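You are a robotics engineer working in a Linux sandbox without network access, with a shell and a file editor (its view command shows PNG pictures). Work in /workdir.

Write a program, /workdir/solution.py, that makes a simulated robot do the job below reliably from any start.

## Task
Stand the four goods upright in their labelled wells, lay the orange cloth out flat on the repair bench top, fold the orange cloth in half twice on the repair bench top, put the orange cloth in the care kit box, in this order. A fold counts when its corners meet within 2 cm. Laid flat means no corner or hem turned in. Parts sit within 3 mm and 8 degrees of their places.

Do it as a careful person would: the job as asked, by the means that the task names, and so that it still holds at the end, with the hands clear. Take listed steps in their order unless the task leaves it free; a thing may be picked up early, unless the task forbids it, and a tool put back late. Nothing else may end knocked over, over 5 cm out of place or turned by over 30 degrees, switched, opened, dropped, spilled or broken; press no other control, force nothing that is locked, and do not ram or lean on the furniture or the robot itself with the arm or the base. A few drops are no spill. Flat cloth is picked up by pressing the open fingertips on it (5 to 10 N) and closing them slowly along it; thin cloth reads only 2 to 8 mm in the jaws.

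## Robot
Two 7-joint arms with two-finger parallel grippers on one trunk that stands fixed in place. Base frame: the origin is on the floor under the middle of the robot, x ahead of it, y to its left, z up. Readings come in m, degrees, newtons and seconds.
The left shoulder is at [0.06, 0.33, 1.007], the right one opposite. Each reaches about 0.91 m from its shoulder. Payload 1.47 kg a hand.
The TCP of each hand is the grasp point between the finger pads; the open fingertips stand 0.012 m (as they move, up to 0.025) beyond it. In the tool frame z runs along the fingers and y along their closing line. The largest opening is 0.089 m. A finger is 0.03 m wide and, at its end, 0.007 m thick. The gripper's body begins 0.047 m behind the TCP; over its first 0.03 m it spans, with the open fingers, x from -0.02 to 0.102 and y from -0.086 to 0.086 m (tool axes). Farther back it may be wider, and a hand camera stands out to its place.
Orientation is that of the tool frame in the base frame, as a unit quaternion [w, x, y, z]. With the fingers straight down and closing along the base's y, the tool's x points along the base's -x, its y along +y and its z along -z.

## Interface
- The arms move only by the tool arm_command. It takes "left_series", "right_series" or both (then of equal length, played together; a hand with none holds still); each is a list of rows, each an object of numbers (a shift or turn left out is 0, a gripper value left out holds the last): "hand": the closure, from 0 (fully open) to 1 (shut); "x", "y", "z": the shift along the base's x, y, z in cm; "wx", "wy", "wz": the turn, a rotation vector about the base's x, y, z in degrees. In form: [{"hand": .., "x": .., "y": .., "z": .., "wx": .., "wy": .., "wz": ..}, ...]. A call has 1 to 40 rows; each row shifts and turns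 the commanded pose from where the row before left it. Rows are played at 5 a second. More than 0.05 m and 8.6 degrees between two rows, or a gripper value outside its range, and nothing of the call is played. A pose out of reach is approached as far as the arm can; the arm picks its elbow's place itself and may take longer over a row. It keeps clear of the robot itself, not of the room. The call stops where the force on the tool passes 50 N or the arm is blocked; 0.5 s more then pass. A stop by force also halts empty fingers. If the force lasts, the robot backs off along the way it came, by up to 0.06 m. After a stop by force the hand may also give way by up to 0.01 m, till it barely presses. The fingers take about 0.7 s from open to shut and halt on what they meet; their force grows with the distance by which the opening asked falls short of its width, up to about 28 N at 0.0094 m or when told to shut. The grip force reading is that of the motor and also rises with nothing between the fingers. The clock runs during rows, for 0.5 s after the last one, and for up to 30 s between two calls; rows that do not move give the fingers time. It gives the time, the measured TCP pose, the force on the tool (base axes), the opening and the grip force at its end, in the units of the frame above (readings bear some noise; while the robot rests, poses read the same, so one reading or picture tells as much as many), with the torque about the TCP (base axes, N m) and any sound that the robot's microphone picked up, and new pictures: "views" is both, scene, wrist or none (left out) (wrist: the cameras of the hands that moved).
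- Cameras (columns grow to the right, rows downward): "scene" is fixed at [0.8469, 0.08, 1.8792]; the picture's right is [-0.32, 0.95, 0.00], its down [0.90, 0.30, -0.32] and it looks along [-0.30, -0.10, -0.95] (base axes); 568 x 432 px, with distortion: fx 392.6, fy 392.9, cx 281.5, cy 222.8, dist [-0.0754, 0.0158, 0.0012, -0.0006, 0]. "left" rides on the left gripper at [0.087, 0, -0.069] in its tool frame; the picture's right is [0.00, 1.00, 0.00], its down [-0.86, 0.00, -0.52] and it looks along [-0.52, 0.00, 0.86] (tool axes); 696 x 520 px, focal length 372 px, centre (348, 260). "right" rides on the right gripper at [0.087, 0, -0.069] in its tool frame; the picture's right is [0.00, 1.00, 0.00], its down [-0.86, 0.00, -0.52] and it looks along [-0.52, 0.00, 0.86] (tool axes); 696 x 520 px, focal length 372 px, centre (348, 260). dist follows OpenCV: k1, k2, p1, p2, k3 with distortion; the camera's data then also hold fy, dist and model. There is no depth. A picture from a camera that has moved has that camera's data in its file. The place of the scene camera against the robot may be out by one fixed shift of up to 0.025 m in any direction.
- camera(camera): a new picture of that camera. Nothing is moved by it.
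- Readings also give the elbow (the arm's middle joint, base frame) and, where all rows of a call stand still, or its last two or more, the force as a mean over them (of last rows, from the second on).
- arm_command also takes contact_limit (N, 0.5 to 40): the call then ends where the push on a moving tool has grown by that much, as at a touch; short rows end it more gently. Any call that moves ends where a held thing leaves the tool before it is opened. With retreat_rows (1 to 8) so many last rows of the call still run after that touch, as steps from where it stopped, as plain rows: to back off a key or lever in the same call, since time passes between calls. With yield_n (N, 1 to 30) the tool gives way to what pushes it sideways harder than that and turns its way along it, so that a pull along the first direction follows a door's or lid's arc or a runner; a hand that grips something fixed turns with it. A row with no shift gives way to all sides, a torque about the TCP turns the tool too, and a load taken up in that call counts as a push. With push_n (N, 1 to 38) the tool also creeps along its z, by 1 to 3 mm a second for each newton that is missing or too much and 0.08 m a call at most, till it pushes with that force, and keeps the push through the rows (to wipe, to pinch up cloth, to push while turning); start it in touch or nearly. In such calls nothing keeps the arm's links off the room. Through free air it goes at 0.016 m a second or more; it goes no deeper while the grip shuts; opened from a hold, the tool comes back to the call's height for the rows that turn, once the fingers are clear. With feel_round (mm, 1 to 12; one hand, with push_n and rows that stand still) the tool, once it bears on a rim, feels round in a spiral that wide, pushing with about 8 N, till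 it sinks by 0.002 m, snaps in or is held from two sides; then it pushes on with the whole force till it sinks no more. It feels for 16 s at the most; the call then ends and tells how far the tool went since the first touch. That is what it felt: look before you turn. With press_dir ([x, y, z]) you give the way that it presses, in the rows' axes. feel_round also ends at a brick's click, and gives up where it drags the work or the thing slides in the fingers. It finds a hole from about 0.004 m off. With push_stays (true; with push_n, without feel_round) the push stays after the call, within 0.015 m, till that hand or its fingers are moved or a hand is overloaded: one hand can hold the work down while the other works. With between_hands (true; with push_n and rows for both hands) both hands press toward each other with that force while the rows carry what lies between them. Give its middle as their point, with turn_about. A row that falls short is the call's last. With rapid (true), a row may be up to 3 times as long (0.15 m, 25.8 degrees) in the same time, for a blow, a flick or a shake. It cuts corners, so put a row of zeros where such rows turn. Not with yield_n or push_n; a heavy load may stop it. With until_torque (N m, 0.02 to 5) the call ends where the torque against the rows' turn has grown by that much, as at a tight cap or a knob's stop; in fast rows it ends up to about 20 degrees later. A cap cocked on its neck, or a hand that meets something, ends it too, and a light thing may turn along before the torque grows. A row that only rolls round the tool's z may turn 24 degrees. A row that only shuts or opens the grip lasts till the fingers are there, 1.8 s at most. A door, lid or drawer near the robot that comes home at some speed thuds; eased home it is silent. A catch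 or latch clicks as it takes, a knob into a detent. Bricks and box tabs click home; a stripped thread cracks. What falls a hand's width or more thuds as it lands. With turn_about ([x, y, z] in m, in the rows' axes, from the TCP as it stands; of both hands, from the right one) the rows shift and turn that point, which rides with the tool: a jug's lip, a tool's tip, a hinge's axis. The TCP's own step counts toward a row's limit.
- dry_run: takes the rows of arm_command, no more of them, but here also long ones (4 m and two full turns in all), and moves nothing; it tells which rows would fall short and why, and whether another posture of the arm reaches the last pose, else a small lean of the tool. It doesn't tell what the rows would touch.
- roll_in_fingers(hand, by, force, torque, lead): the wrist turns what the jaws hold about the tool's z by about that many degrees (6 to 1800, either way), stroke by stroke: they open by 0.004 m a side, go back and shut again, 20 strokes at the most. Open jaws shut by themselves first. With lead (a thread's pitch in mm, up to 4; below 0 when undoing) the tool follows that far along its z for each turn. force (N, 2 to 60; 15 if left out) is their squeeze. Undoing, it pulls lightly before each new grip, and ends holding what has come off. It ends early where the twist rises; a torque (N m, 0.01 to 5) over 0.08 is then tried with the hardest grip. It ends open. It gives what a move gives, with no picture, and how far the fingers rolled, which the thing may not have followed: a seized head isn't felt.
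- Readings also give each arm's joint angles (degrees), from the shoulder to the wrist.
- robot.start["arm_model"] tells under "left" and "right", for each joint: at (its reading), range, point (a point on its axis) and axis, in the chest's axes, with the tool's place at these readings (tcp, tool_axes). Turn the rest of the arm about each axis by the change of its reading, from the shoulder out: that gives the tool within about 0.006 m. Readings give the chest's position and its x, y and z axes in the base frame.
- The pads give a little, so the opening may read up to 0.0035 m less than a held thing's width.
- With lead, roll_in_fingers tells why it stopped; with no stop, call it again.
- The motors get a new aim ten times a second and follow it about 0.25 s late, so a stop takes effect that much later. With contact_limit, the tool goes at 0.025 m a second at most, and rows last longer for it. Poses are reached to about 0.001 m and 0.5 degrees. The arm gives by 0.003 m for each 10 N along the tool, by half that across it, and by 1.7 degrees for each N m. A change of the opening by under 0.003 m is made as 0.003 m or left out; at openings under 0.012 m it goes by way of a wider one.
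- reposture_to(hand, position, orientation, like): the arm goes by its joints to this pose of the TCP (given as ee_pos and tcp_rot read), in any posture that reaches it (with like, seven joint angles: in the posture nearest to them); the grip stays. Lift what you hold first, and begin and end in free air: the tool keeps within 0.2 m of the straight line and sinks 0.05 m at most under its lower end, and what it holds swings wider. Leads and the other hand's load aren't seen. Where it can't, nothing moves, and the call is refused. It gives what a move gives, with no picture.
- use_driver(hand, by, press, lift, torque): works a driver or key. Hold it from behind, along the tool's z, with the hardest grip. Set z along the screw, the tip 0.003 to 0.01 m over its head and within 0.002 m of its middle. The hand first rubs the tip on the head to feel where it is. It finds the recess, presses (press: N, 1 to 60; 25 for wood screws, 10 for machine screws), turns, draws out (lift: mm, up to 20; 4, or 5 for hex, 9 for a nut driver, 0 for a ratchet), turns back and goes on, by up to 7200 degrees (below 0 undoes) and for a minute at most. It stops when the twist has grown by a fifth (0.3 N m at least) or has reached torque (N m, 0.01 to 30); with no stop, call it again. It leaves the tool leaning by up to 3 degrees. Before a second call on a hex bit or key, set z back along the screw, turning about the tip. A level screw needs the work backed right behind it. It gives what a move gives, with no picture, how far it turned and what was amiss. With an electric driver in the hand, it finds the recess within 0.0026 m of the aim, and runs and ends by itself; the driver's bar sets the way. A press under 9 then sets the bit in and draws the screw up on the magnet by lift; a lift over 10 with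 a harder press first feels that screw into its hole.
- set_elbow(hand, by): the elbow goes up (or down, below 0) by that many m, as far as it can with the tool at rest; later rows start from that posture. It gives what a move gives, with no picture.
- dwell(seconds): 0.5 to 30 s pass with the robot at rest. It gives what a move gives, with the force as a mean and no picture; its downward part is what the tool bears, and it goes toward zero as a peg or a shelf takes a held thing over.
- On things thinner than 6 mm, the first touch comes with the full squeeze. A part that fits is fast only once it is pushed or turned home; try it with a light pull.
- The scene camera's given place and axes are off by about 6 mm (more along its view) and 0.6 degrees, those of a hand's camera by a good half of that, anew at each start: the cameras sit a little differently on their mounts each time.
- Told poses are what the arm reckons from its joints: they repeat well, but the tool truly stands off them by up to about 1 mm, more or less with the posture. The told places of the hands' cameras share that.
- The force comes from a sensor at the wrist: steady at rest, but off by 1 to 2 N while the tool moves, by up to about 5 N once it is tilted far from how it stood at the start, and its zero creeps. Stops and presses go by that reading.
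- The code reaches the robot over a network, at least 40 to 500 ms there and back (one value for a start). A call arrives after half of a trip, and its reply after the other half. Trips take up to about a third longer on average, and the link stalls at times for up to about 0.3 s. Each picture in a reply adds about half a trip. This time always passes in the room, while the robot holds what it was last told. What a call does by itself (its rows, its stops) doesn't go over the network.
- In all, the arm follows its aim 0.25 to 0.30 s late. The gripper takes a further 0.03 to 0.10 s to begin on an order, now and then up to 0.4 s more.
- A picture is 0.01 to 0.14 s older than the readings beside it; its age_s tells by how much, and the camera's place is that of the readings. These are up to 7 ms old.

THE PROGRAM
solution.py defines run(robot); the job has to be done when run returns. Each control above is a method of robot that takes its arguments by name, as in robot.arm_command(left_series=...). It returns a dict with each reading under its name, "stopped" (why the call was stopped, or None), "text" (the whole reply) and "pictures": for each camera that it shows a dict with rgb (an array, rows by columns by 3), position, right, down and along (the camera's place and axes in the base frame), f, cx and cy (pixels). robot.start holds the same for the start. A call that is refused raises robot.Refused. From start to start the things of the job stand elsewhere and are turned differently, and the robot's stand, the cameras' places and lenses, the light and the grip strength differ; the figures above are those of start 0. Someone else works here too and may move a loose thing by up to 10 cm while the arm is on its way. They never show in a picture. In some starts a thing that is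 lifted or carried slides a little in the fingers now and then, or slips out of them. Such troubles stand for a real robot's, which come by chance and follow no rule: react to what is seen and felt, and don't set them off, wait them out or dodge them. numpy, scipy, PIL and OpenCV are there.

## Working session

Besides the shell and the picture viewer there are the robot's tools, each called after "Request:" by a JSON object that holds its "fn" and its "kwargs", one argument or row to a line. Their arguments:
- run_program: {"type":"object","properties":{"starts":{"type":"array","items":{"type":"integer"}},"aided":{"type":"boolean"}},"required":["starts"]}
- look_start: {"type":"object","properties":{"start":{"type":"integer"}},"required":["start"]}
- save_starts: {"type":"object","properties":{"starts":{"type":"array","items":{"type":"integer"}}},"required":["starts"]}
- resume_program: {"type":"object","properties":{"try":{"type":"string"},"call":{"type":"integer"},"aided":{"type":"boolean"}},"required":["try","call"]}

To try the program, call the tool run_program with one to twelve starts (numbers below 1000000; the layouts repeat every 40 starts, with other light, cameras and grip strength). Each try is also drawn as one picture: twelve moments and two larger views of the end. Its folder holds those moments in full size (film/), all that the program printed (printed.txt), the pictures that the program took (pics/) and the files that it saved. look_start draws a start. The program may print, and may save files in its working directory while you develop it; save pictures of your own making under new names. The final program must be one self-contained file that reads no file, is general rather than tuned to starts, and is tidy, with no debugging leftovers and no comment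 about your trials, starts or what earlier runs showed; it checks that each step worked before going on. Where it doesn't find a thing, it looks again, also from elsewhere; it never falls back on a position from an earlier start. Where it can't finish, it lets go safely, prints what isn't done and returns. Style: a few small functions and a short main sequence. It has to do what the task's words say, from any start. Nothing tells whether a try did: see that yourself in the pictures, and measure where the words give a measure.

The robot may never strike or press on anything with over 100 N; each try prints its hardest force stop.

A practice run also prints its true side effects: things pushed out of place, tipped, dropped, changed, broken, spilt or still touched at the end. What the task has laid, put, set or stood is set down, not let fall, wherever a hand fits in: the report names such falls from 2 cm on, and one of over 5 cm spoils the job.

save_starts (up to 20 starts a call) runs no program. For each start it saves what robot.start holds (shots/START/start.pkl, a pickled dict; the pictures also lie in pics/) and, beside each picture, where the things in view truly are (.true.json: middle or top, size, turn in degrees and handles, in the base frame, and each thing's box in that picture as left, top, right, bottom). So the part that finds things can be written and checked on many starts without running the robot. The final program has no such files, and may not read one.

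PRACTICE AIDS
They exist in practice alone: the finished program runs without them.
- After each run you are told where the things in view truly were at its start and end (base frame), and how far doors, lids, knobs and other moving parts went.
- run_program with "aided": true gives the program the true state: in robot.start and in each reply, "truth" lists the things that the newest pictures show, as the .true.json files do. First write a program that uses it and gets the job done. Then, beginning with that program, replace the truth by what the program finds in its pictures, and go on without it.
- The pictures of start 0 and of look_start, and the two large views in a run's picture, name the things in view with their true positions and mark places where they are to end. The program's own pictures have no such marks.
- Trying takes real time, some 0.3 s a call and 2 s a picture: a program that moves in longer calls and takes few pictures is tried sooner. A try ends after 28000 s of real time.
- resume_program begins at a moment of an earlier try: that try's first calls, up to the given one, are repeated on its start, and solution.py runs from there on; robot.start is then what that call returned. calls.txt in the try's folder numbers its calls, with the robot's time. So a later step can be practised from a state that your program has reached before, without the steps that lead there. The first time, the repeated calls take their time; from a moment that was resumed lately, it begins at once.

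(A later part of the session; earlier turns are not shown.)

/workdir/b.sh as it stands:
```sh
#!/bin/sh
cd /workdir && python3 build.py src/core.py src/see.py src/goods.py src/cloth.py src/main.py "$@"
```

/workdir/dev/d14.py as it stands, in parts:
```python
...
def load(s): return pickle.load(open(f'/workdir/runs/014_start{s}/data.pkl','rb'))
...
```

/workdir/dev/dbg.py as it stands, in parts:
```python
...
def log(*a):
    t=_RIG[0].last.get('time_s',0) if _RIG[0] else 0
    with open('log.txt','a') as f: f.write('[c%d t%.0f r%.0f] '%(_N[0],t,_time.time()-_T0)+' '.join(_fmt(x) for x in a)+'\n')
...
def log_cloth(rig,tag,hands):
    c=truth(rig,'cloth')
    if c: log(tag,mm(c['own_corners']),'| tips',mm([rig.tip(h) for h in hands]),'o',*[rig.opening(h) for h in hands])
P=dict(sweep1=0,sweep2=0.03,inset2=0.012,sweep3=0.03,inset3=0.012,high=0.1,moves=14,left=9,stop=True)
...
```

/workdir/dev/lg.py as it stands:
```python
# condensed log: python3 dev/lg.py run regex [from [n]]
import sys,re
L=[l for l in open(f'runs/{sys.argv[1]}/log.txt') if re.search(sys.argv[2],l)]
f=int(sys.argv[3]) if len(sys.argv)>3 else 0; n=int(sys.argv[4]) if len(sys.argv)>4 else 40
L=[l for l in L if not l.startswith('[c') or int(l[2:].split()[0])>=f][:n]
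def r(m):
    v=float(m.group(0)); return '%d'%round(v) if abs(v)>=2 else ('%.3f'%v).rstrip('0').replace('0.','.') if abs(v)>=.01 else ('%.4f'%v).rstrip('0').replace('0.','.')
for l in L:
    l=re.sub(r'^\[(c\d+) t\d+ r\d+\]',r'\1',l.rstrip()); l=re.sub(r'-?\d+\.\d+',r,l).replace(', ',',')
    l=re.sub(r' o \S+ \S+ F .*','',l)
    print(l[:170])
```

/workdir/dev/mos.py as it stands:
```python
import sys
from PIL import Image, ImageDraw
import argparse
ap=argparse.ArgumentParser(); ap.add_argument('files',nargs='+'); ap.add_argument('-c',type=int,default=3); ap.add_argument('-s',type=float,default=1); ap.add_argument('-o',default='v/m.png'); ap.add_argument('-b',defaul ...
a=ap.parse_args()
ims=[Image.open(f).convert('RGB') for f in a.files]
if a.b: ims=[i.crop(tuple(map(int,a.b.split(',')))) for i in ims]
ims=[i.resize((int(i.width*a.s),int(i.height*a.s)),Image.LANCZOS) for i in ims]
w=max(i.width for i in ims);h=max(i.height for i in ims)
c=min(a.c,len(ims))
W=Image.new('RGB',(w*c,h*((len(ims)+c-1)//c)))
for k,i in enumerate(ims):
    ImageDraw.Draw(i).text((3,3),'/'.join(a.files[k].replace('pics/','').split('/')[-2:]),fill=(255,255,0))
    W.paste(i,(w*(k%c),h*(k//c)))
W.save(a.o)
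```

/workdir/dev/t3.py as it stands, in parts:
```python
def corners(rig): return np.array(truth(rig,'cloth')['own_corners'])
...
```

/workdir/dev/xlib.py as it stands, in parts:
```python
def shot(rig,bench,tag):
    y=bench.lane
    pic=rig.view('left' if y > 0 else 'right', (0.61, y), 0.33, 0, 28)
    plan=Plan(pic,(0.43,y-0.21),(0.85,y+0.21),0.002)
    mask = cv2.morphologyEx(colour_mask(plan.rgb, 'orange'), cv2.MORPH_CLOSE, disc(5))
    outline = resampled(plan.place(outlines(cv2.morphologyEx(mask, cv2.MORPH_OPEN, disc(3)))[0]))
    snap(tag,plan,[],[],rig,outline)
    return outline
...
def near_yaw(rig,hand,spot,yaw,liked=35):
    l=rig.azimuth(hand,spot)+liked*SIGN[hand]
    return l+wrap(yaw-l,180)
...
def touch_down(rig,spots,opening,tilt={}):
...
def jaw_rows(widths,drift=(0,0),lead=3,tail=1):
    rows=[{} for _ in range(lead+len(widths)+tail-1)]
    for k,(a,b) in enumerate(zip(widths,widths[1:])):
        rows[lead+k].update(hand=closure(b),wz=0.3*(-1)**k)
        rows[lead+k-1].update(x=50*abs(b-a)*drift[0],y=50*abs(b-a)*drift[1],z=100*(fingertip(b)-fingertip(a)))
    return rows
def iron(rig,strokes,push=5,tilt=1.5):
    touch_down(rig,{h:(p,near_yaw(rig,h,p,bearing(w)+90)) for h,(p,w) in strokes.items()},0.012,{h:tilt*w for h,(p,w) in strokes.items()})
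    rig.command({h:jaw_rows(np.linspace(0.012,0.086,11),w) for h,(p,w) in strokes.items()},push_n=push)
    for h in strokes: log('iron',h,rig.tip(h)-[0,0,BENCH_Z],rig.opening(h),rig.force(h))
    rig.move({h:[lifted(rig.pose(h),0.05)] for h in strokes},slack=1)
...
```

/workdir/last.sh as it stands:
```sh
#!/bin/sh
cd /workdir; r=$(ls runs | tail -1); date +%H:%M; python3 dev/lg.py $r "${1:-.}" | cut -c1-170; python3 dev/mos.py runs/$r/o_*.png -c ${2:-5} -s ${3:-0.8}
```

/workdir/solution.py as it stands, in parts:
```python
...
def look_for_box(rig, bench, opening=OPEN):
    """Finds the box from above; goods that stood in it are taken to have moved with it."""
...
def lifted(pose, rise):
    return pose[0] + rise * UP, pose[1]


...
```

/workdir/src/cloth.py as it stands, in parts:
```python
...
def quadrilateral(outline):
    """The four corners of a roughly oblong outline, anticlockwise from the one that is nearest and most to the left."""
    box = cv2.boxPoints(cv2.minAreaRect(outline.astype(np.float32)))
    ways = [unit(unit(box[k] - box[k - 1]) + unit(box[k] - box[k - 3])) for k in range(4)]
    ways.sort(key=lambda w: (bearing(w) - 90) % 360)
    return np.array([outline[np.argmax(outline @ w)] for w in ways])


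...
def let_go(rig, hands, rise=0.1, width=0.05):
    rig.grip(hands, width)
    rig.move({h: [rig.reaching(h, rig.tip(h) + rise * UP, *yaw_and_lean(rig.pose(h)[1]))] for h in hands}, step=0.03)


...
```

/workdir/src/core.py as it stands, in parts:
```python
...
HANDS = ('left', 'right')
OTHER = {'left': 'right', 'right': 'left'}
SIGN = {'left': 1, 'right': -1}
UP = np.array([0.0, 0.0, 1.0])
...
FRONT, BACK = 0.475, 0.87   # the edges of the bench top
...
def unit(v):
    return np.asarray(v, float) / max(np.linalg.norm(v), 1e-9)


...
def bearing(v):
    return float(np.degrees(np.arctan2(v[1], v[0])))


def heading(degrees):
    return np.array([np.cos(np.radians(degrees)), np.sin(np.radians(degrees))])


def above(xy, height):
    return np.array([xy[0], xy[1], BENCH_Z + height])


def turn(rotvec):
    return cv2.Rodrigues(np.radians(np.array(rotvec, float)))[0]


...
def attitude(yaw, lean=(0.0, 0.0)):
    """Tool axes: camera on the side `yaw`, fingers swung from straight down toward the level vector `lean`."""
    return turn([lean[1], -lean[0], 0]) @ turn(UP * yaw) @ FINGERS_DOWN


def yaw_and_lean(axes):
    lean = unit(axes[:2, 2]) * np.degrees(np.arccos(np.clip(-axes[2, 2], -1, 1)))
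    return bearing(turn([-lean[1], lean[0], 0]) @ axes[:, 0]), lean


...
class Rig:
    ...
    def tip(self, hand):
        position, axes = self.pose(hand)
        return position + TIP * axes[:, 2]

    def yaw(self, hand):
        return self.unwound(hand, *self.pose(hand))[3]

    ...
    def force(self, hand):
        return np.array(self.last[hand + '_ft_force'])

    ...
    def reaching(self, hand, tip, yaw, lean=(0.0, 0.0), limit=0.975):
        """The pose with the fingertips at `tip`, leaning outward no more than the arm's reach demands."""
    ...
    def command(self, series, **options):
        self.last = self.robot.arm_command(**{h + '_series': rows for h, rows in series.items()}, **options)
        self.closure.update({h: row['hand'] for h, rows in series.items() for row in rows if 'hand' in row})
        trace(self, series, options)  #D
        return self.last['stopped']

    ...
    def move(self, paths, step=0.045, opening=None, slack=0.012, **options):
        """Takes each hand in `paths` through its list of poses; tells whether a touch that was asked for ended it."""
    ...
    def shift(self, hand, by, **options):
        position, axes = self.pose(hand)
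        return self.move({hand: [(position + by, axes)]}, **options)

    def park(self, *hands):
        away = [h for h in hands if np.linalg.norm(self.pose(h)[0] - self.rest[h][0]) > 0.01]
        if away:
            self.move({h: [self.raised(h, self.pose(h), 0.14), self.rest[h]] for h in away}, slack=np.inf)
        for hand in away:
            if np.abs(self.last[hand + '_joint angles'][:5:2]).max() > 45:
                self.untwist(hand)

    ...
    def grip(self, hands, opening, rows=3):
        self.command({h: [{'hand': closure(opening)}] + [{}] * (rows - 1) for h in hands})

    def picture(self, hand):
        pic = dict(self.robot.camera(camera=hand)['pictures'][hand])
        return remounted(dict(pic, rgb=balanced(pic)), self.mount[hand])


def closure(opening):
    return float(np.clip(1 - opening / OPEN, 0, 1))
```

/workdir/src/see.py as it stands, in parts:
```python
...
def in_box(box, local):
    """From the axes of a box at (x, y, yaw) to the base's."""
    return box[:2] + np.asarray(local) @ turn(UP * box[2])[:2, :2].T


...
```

View /workdir/v/m.png

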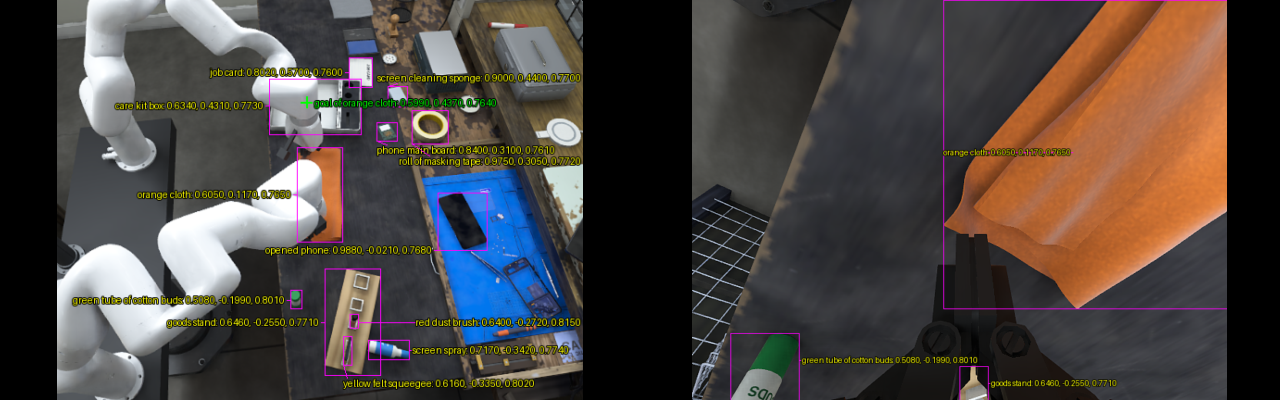

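```bash
cd /workdir; sed -i 's/push=5,tilt=1.5/push=5,tilt=2.0/' dev/xlib.py; cat >> dev/xlib.py <<'E'
def edge_pinch(rig,grips,depth=0.035,opening=0.05,push=6):
    touch_down(rig,{h:(p+(depth-opening/2)*w,near_yaw(rig,h,p,bearing(w)+90,60)) for h,(p,w) in grips.items()},opening)
    rig.command({h:jaw_rows(np.r_[np.linspace(opening,0.012,5),0],w,tail=0) for h,(p,w) in grips.items()},push_n=push)
    log_cloth(rig,'pinched',grips)
def arch(rig,ends,top=0.095):
    paths = {}
    for hand, end in ends.items():
        start = rig.tip(hand)[:2]
        paths[hand] = [rig.reaching(hand, above(start + part * (end - start), height), rig.yaw(hand))
                       for part, height in ((0.1, 0.37*top), (0.4, top), (0.6, top), (0.92, 0.04), (1, 0.014))]
    rig.move(paths, step=0.02)
    log_cloth(rig, 'landed', ends)
    let_go(rig, list(ends),width=0.03)
E
cat > dev/x2.py <<'E'
LANE=0.05
def experiment(rig,bench):
    bench.box[1]=0.43
    q=quadrilateral(shot(rig,bench,'start')); log(q)
    u=unit(q[3]+q[2]-q[0]-q[1]); v=np.array([-u[1],u[0]])
    edge_pinch(rig,{h:(q[k]-0.025*SIGN[h]*v,u) for k,h in enumerate(HANDS)})
    gap=np.linalg.norm(rig.tip('left')-rig.tip('right'))
    arch(rig,{h:q[2:].mean(0)+SIGN[h]*gap/2*unit(q[3]-q[2])-0.035*u for h in HANDS},0.085)
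    shot(rig,bench,'fold1')
    out=[unit(p-q.mean(0)) for p in q]
    iron(rig,{h:(q[k]-0.08*out[k],out[k]) for h,k in zip(HANDS,(3,2))})
    q=quadrilateral(shot(rig,bench,'iron1')); log(q)
    a,b=(q[0]+q[3])/2,(q[1]+q[2])/2; w=unit(b-a)
    edge_pinch(rig,{'left':(a,w)},0.04,0.055)
    arch(rig,{'left':b-0.04*w},0.08)
    shot(rig,bench,'fold2')
    iron(rig,{'right':(b-0.075*w,w)})
    q=quadrilateral(shot(rig,bench,'iron2')); log(q)
    a,b=(q[0]+q[3])/2,(q[1]+q[2])/2; w=unit(b-a)
    look_for_box(rig, bench)
    edge_pinch(rig,{'left':(a,w)},0.04,0.055)
    path = [(rig.tip('left')[:2], 0.03), (in_box(bench.box, (-0.035, -0.11)), P['high']),
            (in_box(bench.box, (-0.035, -0.04)), P['high']), (in_box(bench.box, (-0.035, 0.05)), 0.03)]
    rig.move({'left': [rig.reaching('left', above(xy, height), bench.box[2]) for xy, height in path]}, step=0.015)
    log_cloth(rig, 'landed', ['left'])
    let_go(rig, ['left'], width=0.04)
    bench.lane=0.42
    shot(rig,bench,'packed')
E
./b.sh dev/xlib.py dev/x2.py
```

```text
(no output)
```

Request:
{"fn": "resume_program", "kwargs": {
  "try": "020_start32",
  "call": 58,
  "aided": true
}}

```text
start 32: the program ran to its end; ended at 282 s after 44 calls; force stops 0; side effects: none; picture: runs/023_start32/film.png
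truly, at the start (base frame, m): screen spray middle [0.717, -0.342, 0.774], turned -110.0 degrees; green tube of cotton buds middle [0.508, -0.199, 0.801], turned 145.0 degrees; red dust brush middle [0.64, -0.272, 0.815], turned -111.0 degrees; yellow felt squeegee middle [0.616, -0.335, 0.802], turned -111.0 degrees; orange cloth middle [0.58, 0.031, 0.778], its own corners [[0.531, 0.028, 0.761], [0.569, -0.066, 0.761], [0.527, 0.019, 0.762], [0.613, 0.17, 0.761]], 24% lying open; repair bench top top [0.825, 0.31, 0.76], turned -90.0 degrees; care kit box top [0.615, 0.33, 0.764], turned -90.0 degrees; bagged phone case middle [0.587, -0.773, 0.903], turned 160.0 degrees; bagged phone case middle [0.625, -0.773, 0.903], turned 160.0 degrees; bagged phone case middle [0.663, -0.773, 0.903], turned 160.0 degrees; bagged phone case middle [0.701, -0.773, 0.903], turned 160.0 degrees; bagged phone case middle [0.755, -0.773, 0.901], turned 160.0 degrees; bagged phone case middle [0.809, -0.773, 0.901], turned 160.0 degrees; care kit box middle [0.65, 0.33, 0.773], turned -90.0 degrees; bagged phone case middle [0.861, -0.773, 0.903], turned 160.0 degrees
truly, at the end (base frame, m): screen spray middle [0.717, -0.342, 0.774], turned -110.0 degrees; green tube of cotton buds middle [0.508, -0.199, 0.801], turned 145.0 degrees; red dust brush middle [0.64, -0.272, 0.815], turned -111.0 degrees; yellow felt squeegee middle [0.616, -0.335, 0.802], turned -111.0 degrees; orange cloth middle [0.613, 0.389, 0.776], its own corners [[0.685, 0.317, 0.804], [0.69, 0.309, 0.796], [0.703, 0.321, 0.797], [0.576, 0.51, 0.775]], 31% lying open; repair bench top top [0.825, 0.31, 0.76], turned -90.0 degrees; care kit box top [0.599, 0.437, 0.764], turned -100.0 degrees; goods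 stand middle [0.646, -0.255, 0.771], turned -111.0 degrees; care kit box middle [0.634, 0.431, 0.773], turned -100.0 degrees; job card middle [0.802, 0.57, 0.76], turned -100.0 degrees; phone main board middle [0.84, 0.31, 0.761], turned -78.0 degrees
truly, parts that move: tweezers leg turns from 0 (shut) to 5 (open) degrees: -0 at the start, -0 to -0 on the way, -0 at the end; heating plate knob turns from 0 (shut) to 120 (open) degrees: 0 at the start, 0 to 0 on the way, 0 at the end
```

```bash
cd /workdir; ./last.sh . 6
```

```text
05:14
c2 start true 489,187,7 499,-96,19 780,-99,9 779,182,19 open .98 top .779
c2 [[.486,.189],[.49,-.103],[.78,-.104],[.781,.185]]
c5 pinched 521,187,2 525,-85,25 781,-100,8 779,181,20 | tips 522,162,1 526,-77,1 o .0037 .0069
c6 landed 743,186,9 741,-92,39 783,-99,8 777,183,21 | tips 745,162,9 743,-80,9 o .0021 .0021
c11 fold1 true 766,178,25 773,-100,6 784,-99,5 779,185,17 open .51 top .785
c13 STOP stopped in row 2 (left hand): the force on the tool changed by as much as was asked; the commanded p
c14 iron left [.75,.155,-.0081] .086 [-.5,.,4]
c14 iron right [.75,-.074,-.0084] .087 [-.3,.2,3]
c18 iron1 true 775,184,11 772,-103,7 785,-99,5 780,189,5 open .52 top .775
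c18 [[.633,.191],[.64,-.112],[.784,-.101],[.779,.189]]
c21 pinched 752,167,43 772,-103,7 785,-99,5 760,182,11 | tips 709,149,2 o .0039
c22 landed 722,-57,36 773,-104,7 785,-99,4 692,94,3 | tips 710,-67,9 o .0023
c26 fold2 true 766,-101,12 773,-104,8 786,-99,3 693,109,2 open .32 top .791
c30 iron right [.712,-.069,-.0085] .086 [-.7,-.2,4]
c34 iron2 true 770,-98,13 773,-103,9 786,-98,3 693,109,3 open .32 top .79
c34 [[.692,.107],[.643,-.116],[.785,-.099],[.747,.107]]
c36 box [.633,.43,-10] [1.,1.,1.,.,1.,1.,1.]
c39 pinched 768,-101,14 773,-105,8 786,-100,1 688,73,19 | tips 720,67,3 o .0032
c40 landed 685,315,44 690,308,36 703,319,37 578,495,43 | tips 607,484,25 o .0028
c44 packed true 685,317,44 690,309,36 703,321,37 576,510,15 open .31 top .804
```

View /workdir/v/m.png

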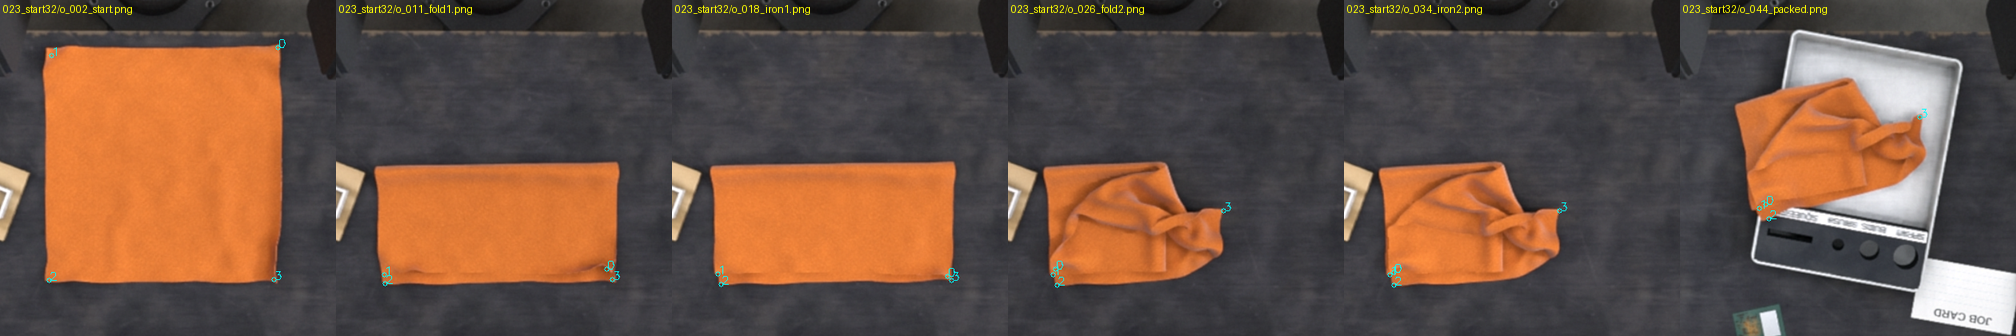

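```bash
cd /workdir; grep -E "^c(40|41) " runs/020_start32/trace.txt | cut -c1-260
cat > dev/x3.py <<'E'
LANE=0.05
def experiment(rig,bench):
    bench.box[1]=0.43
    for variants in ((dict(depth=0.056,opening=0.05,sweep=1,tilt=0,push=6),dict(depth=0.045,opening=0.055,sweep=1,tilt=3.5,push=8)),
                     (dict(depth=0.056,opening=0.05,sweep=0,tilt=0,push=10),dict(depth=0.045,opening=0.04,sweep=1,tilt=0,push=10))):
        q=quadrilateral(shot(rig,bench,'start'))
        for h,v,(i,j) in zip(HANDS,variants,((0,3),(1,2))):
            a=0.4*q[i]+0.6*q[j]; w=unit(q[1]-q[0])*SIGN[h]
            touch_down(rig,{h:(a+(v['depth']-v['opening']/2)*w,near_yaw(rig,h,a,bearing(w)+90,0))},v['opening'],{h:v['tilt']*w} if v['tilt'] else {})
            rig.command({h:[{}]*4},push_n=v['push']); log('torque',rig.last[h+'_torque'],rig.force(h))
            rig.command({h:jaw_rows(np.r_[np.linspace(v['opening'],0.012,5),0],w*v['sweep'],tail=1)},push_n=v['push'])
            log_cloth(rig,'pinched',[h])
            t=rig.tip(h)[:2]; y=rig.yaw(h)
            rig.move({h:[rig.reaching(h,above(t+0.01*w,0.03),y),rig.reaching(h,above(t+0.05*w,0.08),y)]},step=0.02)
            log_cloth(rig,'up',[h])
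            cv2.imwrite('o_%03d_h.png'%_N[0],cv2.resize(rig.picture(h)['rgb'][:,88:608,::-1],(420,420)))
            rig.move({h:[rig.reaching(h,above(t+0.01*w,0.03),y),rig.reaching(h,above(t,0.012),y)]},step=0.02)
            let_go(rig,[h],width=0.03)
            iron(rig,{h:(a+0.075*w,-w)})
    shot(rig,bench,'end')
E
./b.sh dev/xlib.py dev/x3.py
```

```text
c40 t232.5 n7 {'push_n': 6} l [0.6271, 0.0465, 0.7873] o0.0115 F[-0.8, 1.7, 8.8] q[17, 44, 12, 84, -10, 52, 32] [[0.667, 0.178, 0.767], [0.675, -0.055, 0.767], [0.688, -0.082, 0.773], [0.707, 0.159, 0.774]]
c41 t238.9 n27 {} l [0.6215, 0.1263, 0.7912] o0.0037 F[0.0, 0.1, 2.3] q[10, 36, 10, 95, -8, 48, 25] [[0.671, 0.004, 0.761], [0.665, 0.008, 0.772], [0.68, -0.012, 0.772], [0.702, 0.06, 0.761]]
```

Request:
{"fn": "resume_program", "kwargs": {
  "try": "023_start32",
  "call": 76,
  "aided": true
}}

```text
start 32: the program ran to its end; ended at 355 s after 62 calls; force stops 0; side effects: none; picture: runs/024_start32/film.png
truly, at the start (base frame, m): screen spray middle [0.717, -0.342, 0.774], turned -110.0 degrees; green tube of cotton buds middle [0.508, -0.199, 0.801], turned 145.0 degrees; red dust brush middle [0.64, -0.272, 0.815], turned -111.0 degrees; yellow felt squeegee middle [0.616, -0.335, 0.802], turned -111.0 degrees; orange cloth middle [0.58, 0.031, 0.778], its own corners [[0.531, 0.028, 0.761], [0.569, -0.066, 0.761], [0.527, 0.019, 0.762], [0.613, 0.17, 0.761]], 24% lying open; repair bench top top [0.825, 0.31, 0.76], turned -90.0 degrees; care kit box top [0.615, 0.33, 0.764], turned -90.0 degrees; bagged phone case middle [0.587, -0.773, 0.903], turned 160.0 degrees; bagged phone case middle [0.625, -0.773, 0.903], turned 160.0 degrees; bagged phone case middle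 [0.663, -0.773, 0.903], turned 160.0 degrees; bagged phone case middle [0.701, -0.773, 0.903], turned 160.0 degrees; bagged phone case middle [0.755, -0.773, 0.901], turned 160.0 degrees; bagged phone case middle [0.809, -0.773, 0.901], turned 160.0 degrees; care kit box middle [0.65, 0.33, 0.773], turned -90.0 degrees; bagged phone case middle [0.861, -0.773, 0.903], turned 160.0 degrees
truly, at the end (base frame, m): screen spray middle [0.717, -0.342, 0.774], turned -110.0 degrees; green tube of cotton buds middle [0.508, -0.199, 0.801], turned 145.0 degrees; red dust brush middle [0.64, -0.272, 0.815], turned -111.0 degrees; yellow felt squeegee middle [0.616, -0.335, 0.802], turned -111.0 degrees; orange cloth middle [0.716, 0.06, 0.764], its own corners [[0.777, 0.202, 0.77], [0.769, -0.071, 0.766], [0.78, -0.085, 0.761], [0.764, 0.194, 0.761]], 47% lying open; repair bench top top [0.825, 0.31, 0.76], turned -90.0 degrees; care kit box top [0.599, 0.437, 0.764], turned -100.0 degrees; goods stand middle [0.646, -0.255, 0.771], turned -111.0 degrees
truly, parts that move: tweezers leg turns from 0 (shut) to 5 (open) degrees: -0 at the start, -0 to -0 on the way, -0 at the end; holder clamp knob turns from 0 (shut) to 5400 (open) degrees: 0 at the start, 0 to 0 on the way, 0 at the end; heating plate knob turns from 0 (shut) to 120 (open) degrees: 0 at the start, 0 to 0 on the way, 0 at the end
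```

```bash
cd /workdir; ./last.sh . 4
```

```text
05:26
c2 start true 775,184,11 772,-103,7 785,-99,5 780,189,5 open .52 top .775
c5 torque [.17,-.01,.01] [-1.,-.1,6]
c6 pinched 727,157,18 772,-103,7 785,-99,5 771,156,22 | tips 723,134,3 o .0053
c7 up 733,106,78 772,-103,8 785,-99,5 736,123,15 | tips 722,84,76 o .0023
c14 iron left [.722,.153,-.0081] .087 [-.1,-.3,3]
c19 torque [-.24,.16,-.07] [-4,-1.9,8]
c20 pinched 776,171,11 759,-81,9 775,-83,3 763,169,3 | tips 727,-57,1 o .011
c21 up 776,172,10 757,-30,81 791,-85,1 763,170,2 | tips 725,-8,75 o .01
c28 iron right [.727,-.068,-.0091] .087 [-.1,-.1,3]
c32 start true 776,172,10 762,-95,3 785,-95,1 763,170,3 open .46 top .785
c35 torque [-.03,.1,-.02] [-2,-.1,9]
c36 pinched 752,169,13 762,-87,5 783,-90,1 758,161,0 | tips 730,149,2 o .0071
c37 up 739,121,81 765,-81,5 786,-85,1 748,113,70 | tips 725,102,71 o .0037
c44 iron left [.727,.144,-.0078] .086 [.4,-.4,3]
c49 torque [.2,.08,.03] [-1.5,1.2,8]
c50 pinched 778,202,9 764,-63,10 778,-57,5 764,194,1 | tips 736,-58,3 o .006
c51 up 778,202,10 761,-8,77 766,-23,77 764,194,1 | tips 733,-7,69 o .0023
c58 iron right [.734,-.063,-.0078] .087 [.2,.4,4]
c62 end true 777,202,10 769,-71,6 780,-85,1 764,194,1 open .47 top .781
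```

View /workdir/v/m.png

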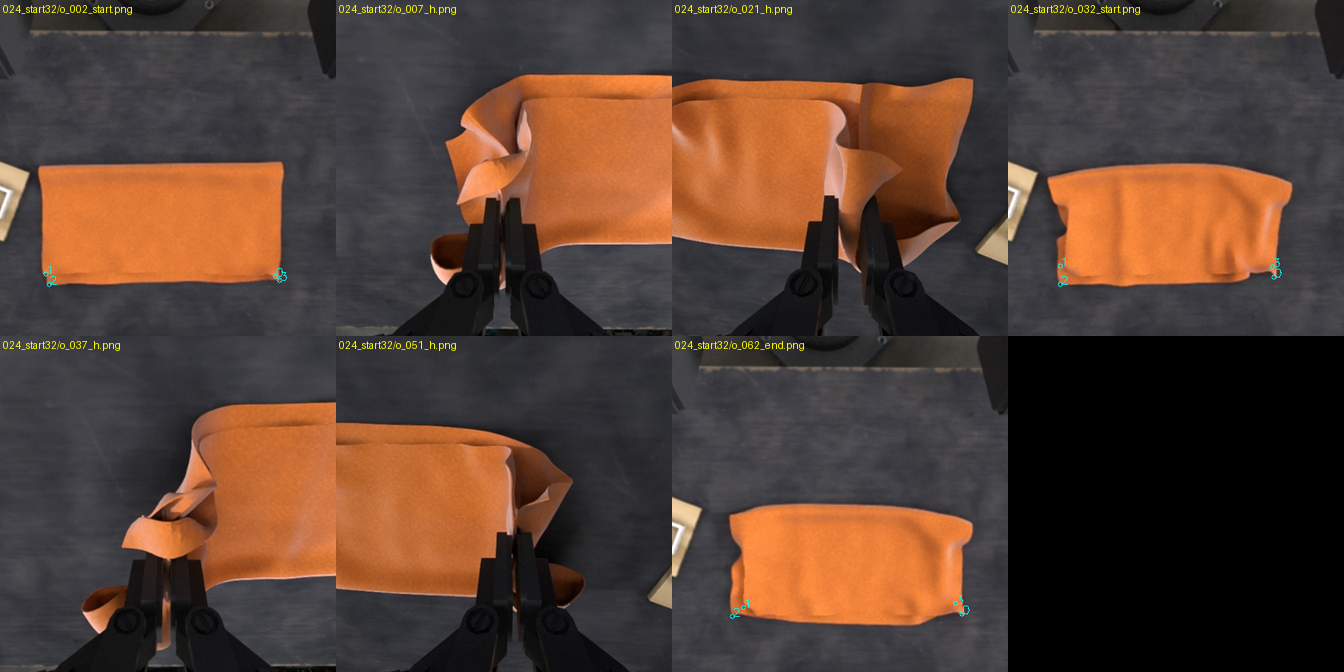

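```bash
cd /workdir; cat >> dev/xlib.py <<'E'
def slide(rig,hand,start,yaw,end,twist,opening=0.07,push=5):
    touch_down(rig,{hand:(start,yaw)},opening)
    n=int(max(np.linalg.norm(end-start)/0.012,abs(twist)/5))+1
    d=100*(end-start)/n
    rig.command({hand:[{}]*3+[dict(x=d[0],y=d[1],wz=twist/n)]*n+[{}]},push_n=push)
    log_cloth(rig,'slid',[hand]); log(rig.force(hand),rig.last[hand+'_torque'])
    rig.move({hand:[lifted(rig.pose(hand),0.05)]},slack=1)
def flat_grip(rig,hand,y,lean=45):
    pose=lambda x,z: rig.reaching(hand,above((x,y),z),90*SIGN[hand],(lean,0))
    rig.park(OTHER[hand])
    rig.move({hand:[pose(FRONT-0.04,0.1),pose(FRONT-0.04,0.002)]},opening=0.07)
    rig.move({hand:[pose(FRONT-0.002,0.002)]},step=0.015)
    cv2.imwrite('o_%03d_h.png'%_N[0],cv2.resize(rig.picture(hand)['rgb'][:,88:608,::-1],(420,420)))
    rig.command({hand:[dict(hand=closure(w),z=0.12) for w in (0.05,0.03,0.012,0)]+[{}]})
    log_cloth(rig,'flat',[hand]); log(rig.force(hand))
E
cat > dev/x3.py <<'E'
LANE=0.05
def experiment(rig,bench):
    bench.box[1]=0.43
    q=quadrilateral(shot(rig,bench,'start'))
    a=bearing(q[3]+q[2]-q[0]-q[1])
    slide(rig,'left',q.mean(0),a,np.array([FRONT-0.035+0.146,0.08]),90-a)
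    q=quadrilateral(shot(rig,bench,'slid')); log(q)
    a,b=(q[0]+q[1])/2,(q[2]+q[3])/2
    flat_grip(rig,'left',a[1])
    t=rig.tip('left')[:2]; e=b-(t-a)
    rig.move({'left':[rig.reaching('left',above(t+p*(e-t),z),90,(l,0)) for p,z,l in ((0.1,0.04,30),(0.4,0.09,10),(0.6,0.09,0),(0.92,0.04,-10),(1,0.016,-10))]},step=0.02)
    log_cloth(rig,'landed',['left'])
    let_go(rig,['left'],width=0.04)
    shot(rig,bench,'fold2')
    iron(rig,{'left':(b-(0.075,0),np.array([1.,0]))})
    q=quadrilateral(shot(rig,bench,'iron2')); log(q)
    slide(rig,'left',q.mean(0),0,q.mean(0)+(FRONT-0.035-q[:2,0].mean(),0),0)
    q=quadrilateral(shot(rig,bench,'slid')); log(q)
    look_for_box(rig, bench)
    flat_grip(rig,'left',q[:2,1].mean())
    t=rig.tip('left')[:2]; u=heading(bench.box[2])
    path=[(t+(0.02,0),0.06),(t+(0.08,0),0.16),(in_box(bench.box,(0.0,0)),0.16),(in_box(bench.box,(0.01,0)),0.12),(in_box(bench.box,(-0.04,0)),0.06),(in_box(bench.box,(-0.07,0)),0.02)]
    rig.move({'left':[rig.reaching('left',above(xy,z),90+bench.box[2],40*u) for xy,z in path[:3]]},step=0.02)
    log_cloth(rig,'hang',['left'])
    rig.move({'left':[rig.reaching('left',above(xy,z),90+bench.box[2],40*u) for xy,z in path[3:]]},step=0.015)
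    log_cloth(rig,'landed',['left'])
    rig.grip(['left'],0.02); rig.shift('left',-0.07*rig.pose('left')[1][:,2],step=0.015)
    bench.lane=0.42
    shot(rig,bench,'packed')
E
./b.sh dev/xlib.py dev/x3.py
```

```text
(no output)
```

Request:
{"fn": "resume_program", "kwargs": {
  "try": "023_start32",
  "call": 76,
  "aided": true
}}

```text
start 32: the program ran to its end; ended at 322 s after 41 calls; force stops 0; side effects: none; picture: runs/025_start32/film.png
truly, at the start (base frame, m): screen spray middle [0.717, -0.342, 0.774], turned -110.0 degrees; green tube of cotton buds middle [0.508, -0.199, 0.801], turned 145.0 degrees; red dust brush middle [0.64, -0.272, 0.815], turned -111.0 degrees; yellow felt squeegee middle [0.616, -0.335, 0.802], turned -111.0 degrees; orange cloth middle [0.58, 0.031, 0.778], its own corners [[0.531, 0.028, 0.761], [0.569, -0.066, 0.761], [0.527, 0.019, 0.762], [0.613, 0.17, 0.761]], 24% lying open; repair bench top top [0.825, 0.31, 0.76], turned -90.0 degrees; care kit box top [0.615, 0.33, 0.764], turned -90.0 degrees; bagged phone case middle [0.587, -0.773, 0.903], turned 160.0 degrees; bagged phone case middle [0.625, -0.773, 0.903], turned 160.0 degrees; bagged phone case middle [0.663, -0.773, 0.903], turned 160.0 degrees; bagged phone case middle [0.701, -0.773, 0.903], turned 160.0 degrees; bagged phone case middle [0.755, -0.773, 0.901], turned 160.0 degrees; bagged phone case middle [0.809, -0.773, 0.901], turned 160.0 degrees; care kit box middle [0.65, 0.33, 0.773], turned -90.0 degrees; bagged phone case middle [0.861, -0.773, 0.903], turned 160.0 degrees
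truly, at the end (base frame, m): screen spray middle [0.717, -0.342, 0.774], turned -110.0 degrees; green tube of cotton buds middle [0.508, -0.199, 0.801], turned 145.0 degrees; red dust brush middle [0.64, -0.272, 0.815], turned -111.0 degrees; yellow felt squeegee middle [0.616, -0.335, 0.802], turned -111.0 degrees; orange cloth middle [0.592, 0.43, 0.779], its own corners [[0.648, 0.449, 0.765], [0.612, 0.449, 0.765], [0.621, 0.426, 0.767], [0.545, 0.481, 0.766]], 19% lying open; repair bench top top [0.825, 0.31, 0.76], turned -90.0 degrees; care kit box top [0.599, 0.437, 0.764], turned -100.0 degrees; goods stand middle [0.646, -0.255, 0.771], turned -111.0 degrees; care kit box middle [0.634, 0.431, 0.773], turned -100.0 degrees; job card middle [0.802, 0.57, 0.76], turned -100.0 degrees; phone main board middle [0.84, 0.31, 0.761], turned -78.0 degrees
truly, parts that move: tweezers leg turns from 0 (shut) to 5 (open) degrees: -0 at the start, -0 to -0 on the way, -0 at the end; heating plate knob turns from 0 (shut) to 120 (open) degrees: 0 at the start, 0 to 0 on the way, 0 at the end
```

```bash
cd /workdir; ./last.sh . 4
```

```text
05:33
c2 start true 775,184,11 772,-103,7 785,-99,5 780,189,5 open .52 top .775
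c5 slid 446,150,8 737,133,7 734,145,4 444,154,-5 | tips 588,79,-4 o .07
c5 [1.5,-.7,5] [.03,-.01,-.03]
c8 slid true 445,151,5 736,133,7 733,146,4 444,154,-7 open .5 top .775
c8 [[.443,.151],[.435,.018],[.731,.0019],[.732,.146]]
c12 flat 441,138,13 732,134,7 729,147,4 444,155,-12 | tips 472,85,6 o .0023
c12 [.2,-.1,-.1]
c13 landed 703,97,39 734,135,7 730,147,4 530,148,6 | tips 699,73,16 o .0023
c17 fold2 true 738,116,12 734,134,8 730,147,3 531,148,4 open .33 top .787
c20 iron left [.694,.074,-.009] .086 [-.8,-.2,5]
c23 iron2 true 748,116,13 744,131,8 741,144,2 548,147,4 open .32 top .787
c23 [[.541,.169],[.589,.0077],[.74,.0014],[.738,.144]]
c26 slid 625,115,13 622,130,8 618,144,1 441,152,-27 | tips 529,80,-5 o .07
c26 [.8,.4,7] [.12,.03,.]
c29 slid true 625,114,13 622,130,8 618,144,2 446,151,-32 open .32 top .784
c29 [[.453,.163],[.46,.0093],[.615,.0003],[.617,.143]]
c31 box [.633,.431,-10] [1.,1.,1.,.3,1.,1.,1.]
c35 flat 621,113,12 618,129,8 615,143,2 438,128,-33 | tips 472,85,8 o .0037
c35 [.,.,1.2]
c36 hang 640,440,5 629,456,5 625,449,5 611,477,103 | tips 632,431,159 o .0028
c37 landed 648,450,5 612,449,5 621,427,8 546,481,6 | tips 564,443,20 o .0032
c41 packed true 648,449,5 612,449,5 621,426,7 545,481,6 open .19 top .816
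```

View /workdir/v/m.png

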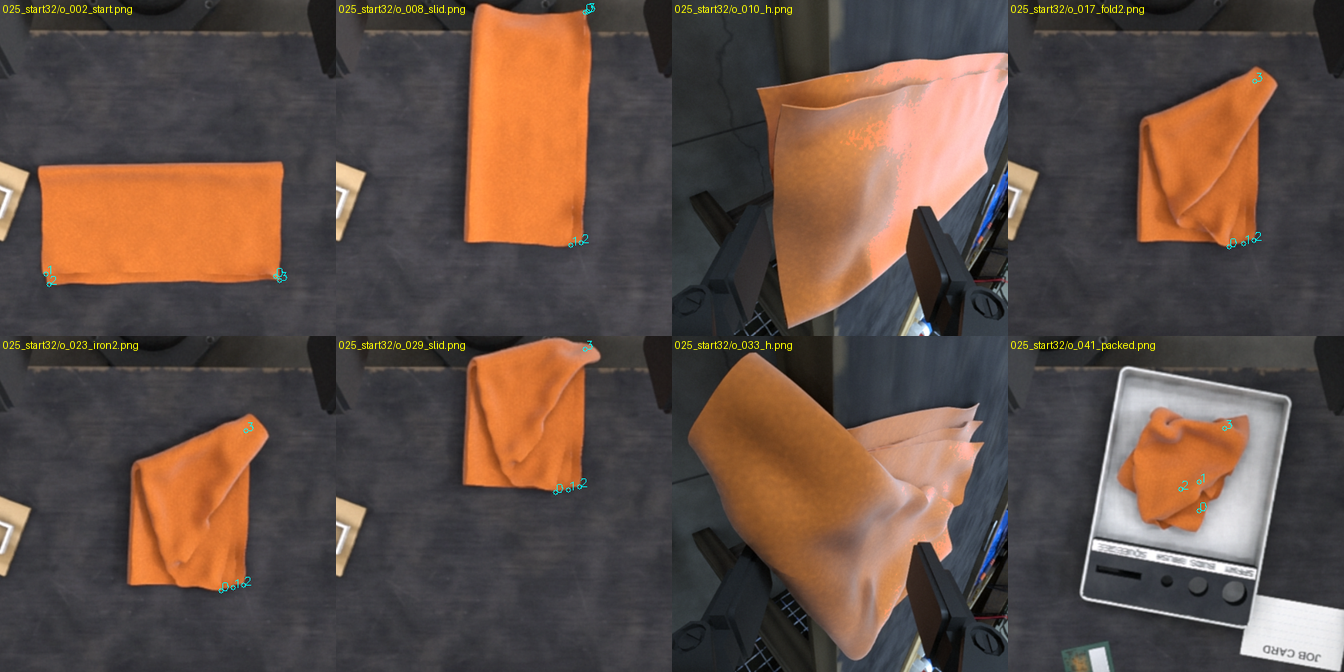

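```bash
cd /workdir
python3 - <<'E'
import json,glob
s=set()
for f in glob.glob('shots/*/*/*scene*.true.json')+glob.glob('shots/*/*scene*.true.json'):
    d=json.load(open(f)); d=d if isinstance(d,list) else d.get('things',d)
    for t in d:
        if 'bench top' in t['name']: s.add((t['top'][0],t['top'][2],t['yaw'],str(t.get('size'))))
print(s)
E
cat > dev/x4.py <<'E'
LANE=0.05
OVERHANG=0.035
def edgewise(rig,hand,tip,forward,inward=20,swing=0):
    axes=turn(UP*swing)@turn([0,-forward,0])@attitude(90*SIGN[hand],(0,-inward*SIGN[hand]))
    return rig.reaching(hand,tip,*yaw_and_lean(axes))
def grip_overhang(rig,places,inward):
    def poses(*way): return {h:[edgewise(rig,h,above((FRONT+x,y),z),45,inward) for x,z in way] for h,y in places.items()}
    rig.park(*(h for h in HANDS if h not in places))
    rig.move(poses((-0.04,0.1),(-0.04,0.002)),opening=0.07)
    rig.move(poses((-0.003,0.002)),step=0.015)
    rig.command({h:[dict(hand=closure(w),z=0.14) for w in (0.05,0.03,0.012,0)]+[{}] for h in places})
    log_cloth(rig,'flat',places); log([rig.force(h) for h in places],[rig.last[h+'_joint angles'] for h in places])
def to_edge(rig,bench,q,depth):
    near=q[:2].mean(0); a=bearing(q[2]+q[3]-q[0]-q[1])
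    slide(rig,'left',near+depth*heading(a),90+a,np.array([FRONT-OVERHANG+depth,bench.lane]),-a,0.07)
def fold(rig,bench,q,depth):
    lengths=np.linalg.norm(q[:2]-q[:1:-1],axis=1)
    to_edge(rig,bench,q,depth)
    q=quadrilateral(shot(rig,bench,'slid')); log(q,lengths)
    far=q[:1:-1]; near=np.array([f+n*unit(p-f) for p,f,n in zip(q,far,lengths)])
    grip_overhang(rig,{h:near[k][1]-0.022*SIGN[h] for k,h in enumerate(HANDS)},20)
    tips=np.array([rig.tip(h)[:2] for h in HANDS])
    ends=far+(tips-near)*(-1,1)
    ends[:,1]=tips[:,1]+(ends-tips)[:,1].mean()
    rig.move({h:[edgewise(rig,h,above(t+p*(e-t),z),l) for p,z,l in ((0.1,0.04,30),(0.4,0.09,10),(0.6,0.09,0),(0.92,0.04,-10),(1,0.018,-10))] for h,t,e in zip(HANDS,tips,ends)},step=0.02)
    log_cloth(rig,'landed',HANDS)
    let_go(rig,HANDS,width=0.04)
    q=quadrilateral(shot(rig,bench,'fold')); log(q)
    return q
def experiment(rig,bench):
    bench.box[1]=0.43
    q=quadrilateral(shot(rig,bench,'start'))
    q=fold(rig,bench,q,0.085)
    q=fold(rig,bench,np.roll(q,1,0),0.145)
    to_edge(rig,bench,q,0.085)
    q=quadrilateral(shot(rig,bench,'slid')); log(q)
    look_for_box(rig, bench)
    grip_overhang(rig,{'left':q[:2,1].mean()},0)
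    t=rig.tip('left')[:2]; b=bench.box[2]-90; B=lambda y: in_box(bench.box,(-0.04,y))
    for path in ([(t+(0.02,0),0.06,30,0),(t+(0.08,0),0.14,10,0),(B(-0.3),0.14,10,b)],[(B(-0.15),0.07,30,b),(B(-0.04),0.055,40,b),(B(0.052),0.03,35,b)]):
        rig.move({'left':[edgewise(rig,'left',above(xy,z),f,0,s) for xy,z,f,s in path]},step=0.02)
        log_cloth(rig,'at',['left'])
    rig.grip(['left'],0.02); rig.shift('left',-0.07*rig.pose('left')[1][:,2],step=0.015)
    bench.lane=0.42
    shot(rig,bench,'packed')
E
./b.sh dev/xlib.py dev/x4.py
```

```text
{(0.825, 0.76, -90.0, '[1.46, 0.7]')}
```

Request:
{"fn": "resume_program", "kwargs": {
  "try": "020_start32",
  "call": 58,
  "aided": true
}}

```text
start 32: the program ran to its end; ended at 241 s after 28 calls; force stops 0; side effects: ck cloth is still touched; picture: runs/026_start32/film.png
truly, at the start (base frame, m): screen spray middle [0.717, -0.342, 0.774], turned -110.0 degrees; green tube of cotton buds middle [0.508, -0.199, 0.801], turned 145.0 degrees; red dust brush middle [0.64, -0.272, 0.815], turned -111.0 degrees; yellow felt squeegee middle [0.616, -0.335, 0.802], turned -111.0 degrees; orange cloth middle [0.58, 0.031, 0.778], its own corners [[0.531, 0.028, 0.761], [0.569, -0.066, 0.761], [0.527, 0.019, 0.762], [0.613, 0.17, 0.761]], 24% lying open; repair bench top top [0.825, 0.31, 0.76], turned -90.0 degrees; care kit box top [0.615, 0.33, 0.764], turned -90.0 degrees; bagged phone case middle [0.587, -0.773, 0.903], turned 160.0 degrees; bagged phone case middle [0.625, -0.773, 0.903], turned 160.0 degrees; bagged phone case middle [0.663, -0.773, 0.903], turned 160.0 degrees; bagged phone case middle [0.701, -0.773, 0.903], turned 160.0 degrees; bagged phone case middle [0.755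, -0.773, 0.901], turned 160.0 degrees; bagged phone case middle [0.809, -0.773, 0.901], turned 160.0 degrees; care kit box middle [0.65, 0.33, 0.773], turned -90.0 degrees; bagged phone case middle [0.861, -0.773, 0.903], turned 160.0 degrees
truly, at the end (base frame, m): screen spray middle [0.717, -0.342, 0.774], turned -110.0 degrees; green tube of cotton buds middle [0.508, -0.199, 0.801], turned 145.0 degrees; red dust brush middle [0.64, -0.272, 0.815], turned -111.0 degrees; yellow felt squeegee middle [0.616, -0.335, 0.802], turned -111.0 degrees; orange cloth middle [0.598, 0.046, 0.773], its own corners [[0.511, 0.095, 0.839], [0.721, 0.074, 0.784], [0.732, 0.11, 0.765], [0.512, 0.112, 0.835]], 39% lying open; repair bench top top [0.825, 0.31, 0.76], turned -90.0 degrees; care kit box top [0.599, 0.437, 0.764], turned -100.0 degrees; goods stand middle [0.646, -0.255, 0.771], turned -111.0 degrees; care kit box middle [0.634, 0.431, 0.773], turned -100.0 degrees; phone main board middle [0.84, 0.31, 0.761], turned -78.0 degrees
truly, parts that move: tweezers leg turns from 0 (shut) to 5 (open) degrees: -0 at the start, -0 to -0 on the way, -0 at the end
```

```bash
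cd /workdir; ./last.sh . 4
```

```text
05:39
c2 start true 489,187,7 499,-96,19 780,-99,9 779,182,19 open .98 top .779
c5 slid 454,194,-18 456,-88,20 738,-90,10 737,187,19 | tips 527,49,-5 o .071
c5 [1.4,-.7,5] [.08,-.04,-.02]
c8 slid true 455,194,-19 456,-87,20 738,-90,10 737,187,19 open .96 top .78
c8 [[.467,.196],[.444,-.095],[.738,-.093],[.738,.191]] [.295,.29]
c11 flat 468,192,5 455,-80,26 734,-89,9 730,193,20 | tips 467,174,5 473,-73,8 o .0028 .0016
c11 [[-7,-1.3,-1.1],[-.4,.,.1]] [[40,31,-28,163,-20,-62,122],[37,28,.3,156,9,-53,110]]
c12 landed 718,189,18 718,-83,44 736,-88,8 735,199,11 | tips 719,172,20 714,-75,18 o .0016 .0016
c16 untwist right [5,13,.2,81,-.2,86,6]
c18 fold true 716,193,23 701,-80,24 737,-88,5 733,198,15 open .48 top .785
c18 [[.604,.206],[.595,-.097],[.735,-.089],[.734,.2]]
c21 slid 452,97,23 728,79,23 736,115,5 446,116,13 | tips 587,50,-4 o .07
c21 [1.2,-.3,5] [.01,.02,-.04]
c24 slid true 452,98,21 727,79,23 735,116,5 445,117,4 open .48 top .785
c24 [[.441,.119],[.433,-.0078],[.735,-.026],[.735,.114]] [.29,.303]
c27 flat 454,96,26 722,74,24 732,110,5 456,114,23 | tips 471,95,9 471,15,8 o .0032 .0032
c27 [[-1.5,-1.,3],[-2,.6,3]] [[27,28,5,159,6,-56,107],[-90,-41,134,147,-4,-41,149]]
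c28 NOTE right hand out of reach,approached as far as the arm can row 5 (row 5: joint 3 at its end (1 is at the shoulder); short by .019 m and 4 degrees)
c28 n run
    try: experiment(rig,bench)
         ~~~~~~~~~~^^^^^^^^^^^
  File "solution.py",line 1330,in experiment
    q=fold(rig,bench,np.roll(q,1,0),.145)
  File "solution.py",line 1321,in fold
    rig.move({h:[edgewise(rig,h,above(t+p*(e-t),z),l) for p,z,l in ((.1,.04,30),(.4,.09,10),(.6,.09,0),(.92,.04,-10),(1,.018,-10))] for h,t,e in zip(HANDS,tips,ends)},ste
    ~~~~~~~~^^^^^^^^^^^^^^^^^^^^^^^^^^^^^^^^^^^^^^^^^^^^^^^^^^^^^^^^^^^^^^^^^^^^^^^^^^^^^^^^^^^^^^^^^^^^^^^^^^^^^^^^^^^^^^^^^^^^^^^^^^^^^^^^^^^^^^^^^^^^^^^^^^^^^^^^^^^^^^
  File "solution.py",line 252,in move
    raise Trouble('a pose is out of reach')
<run_path>.Trouble: a pose is out of reach
```

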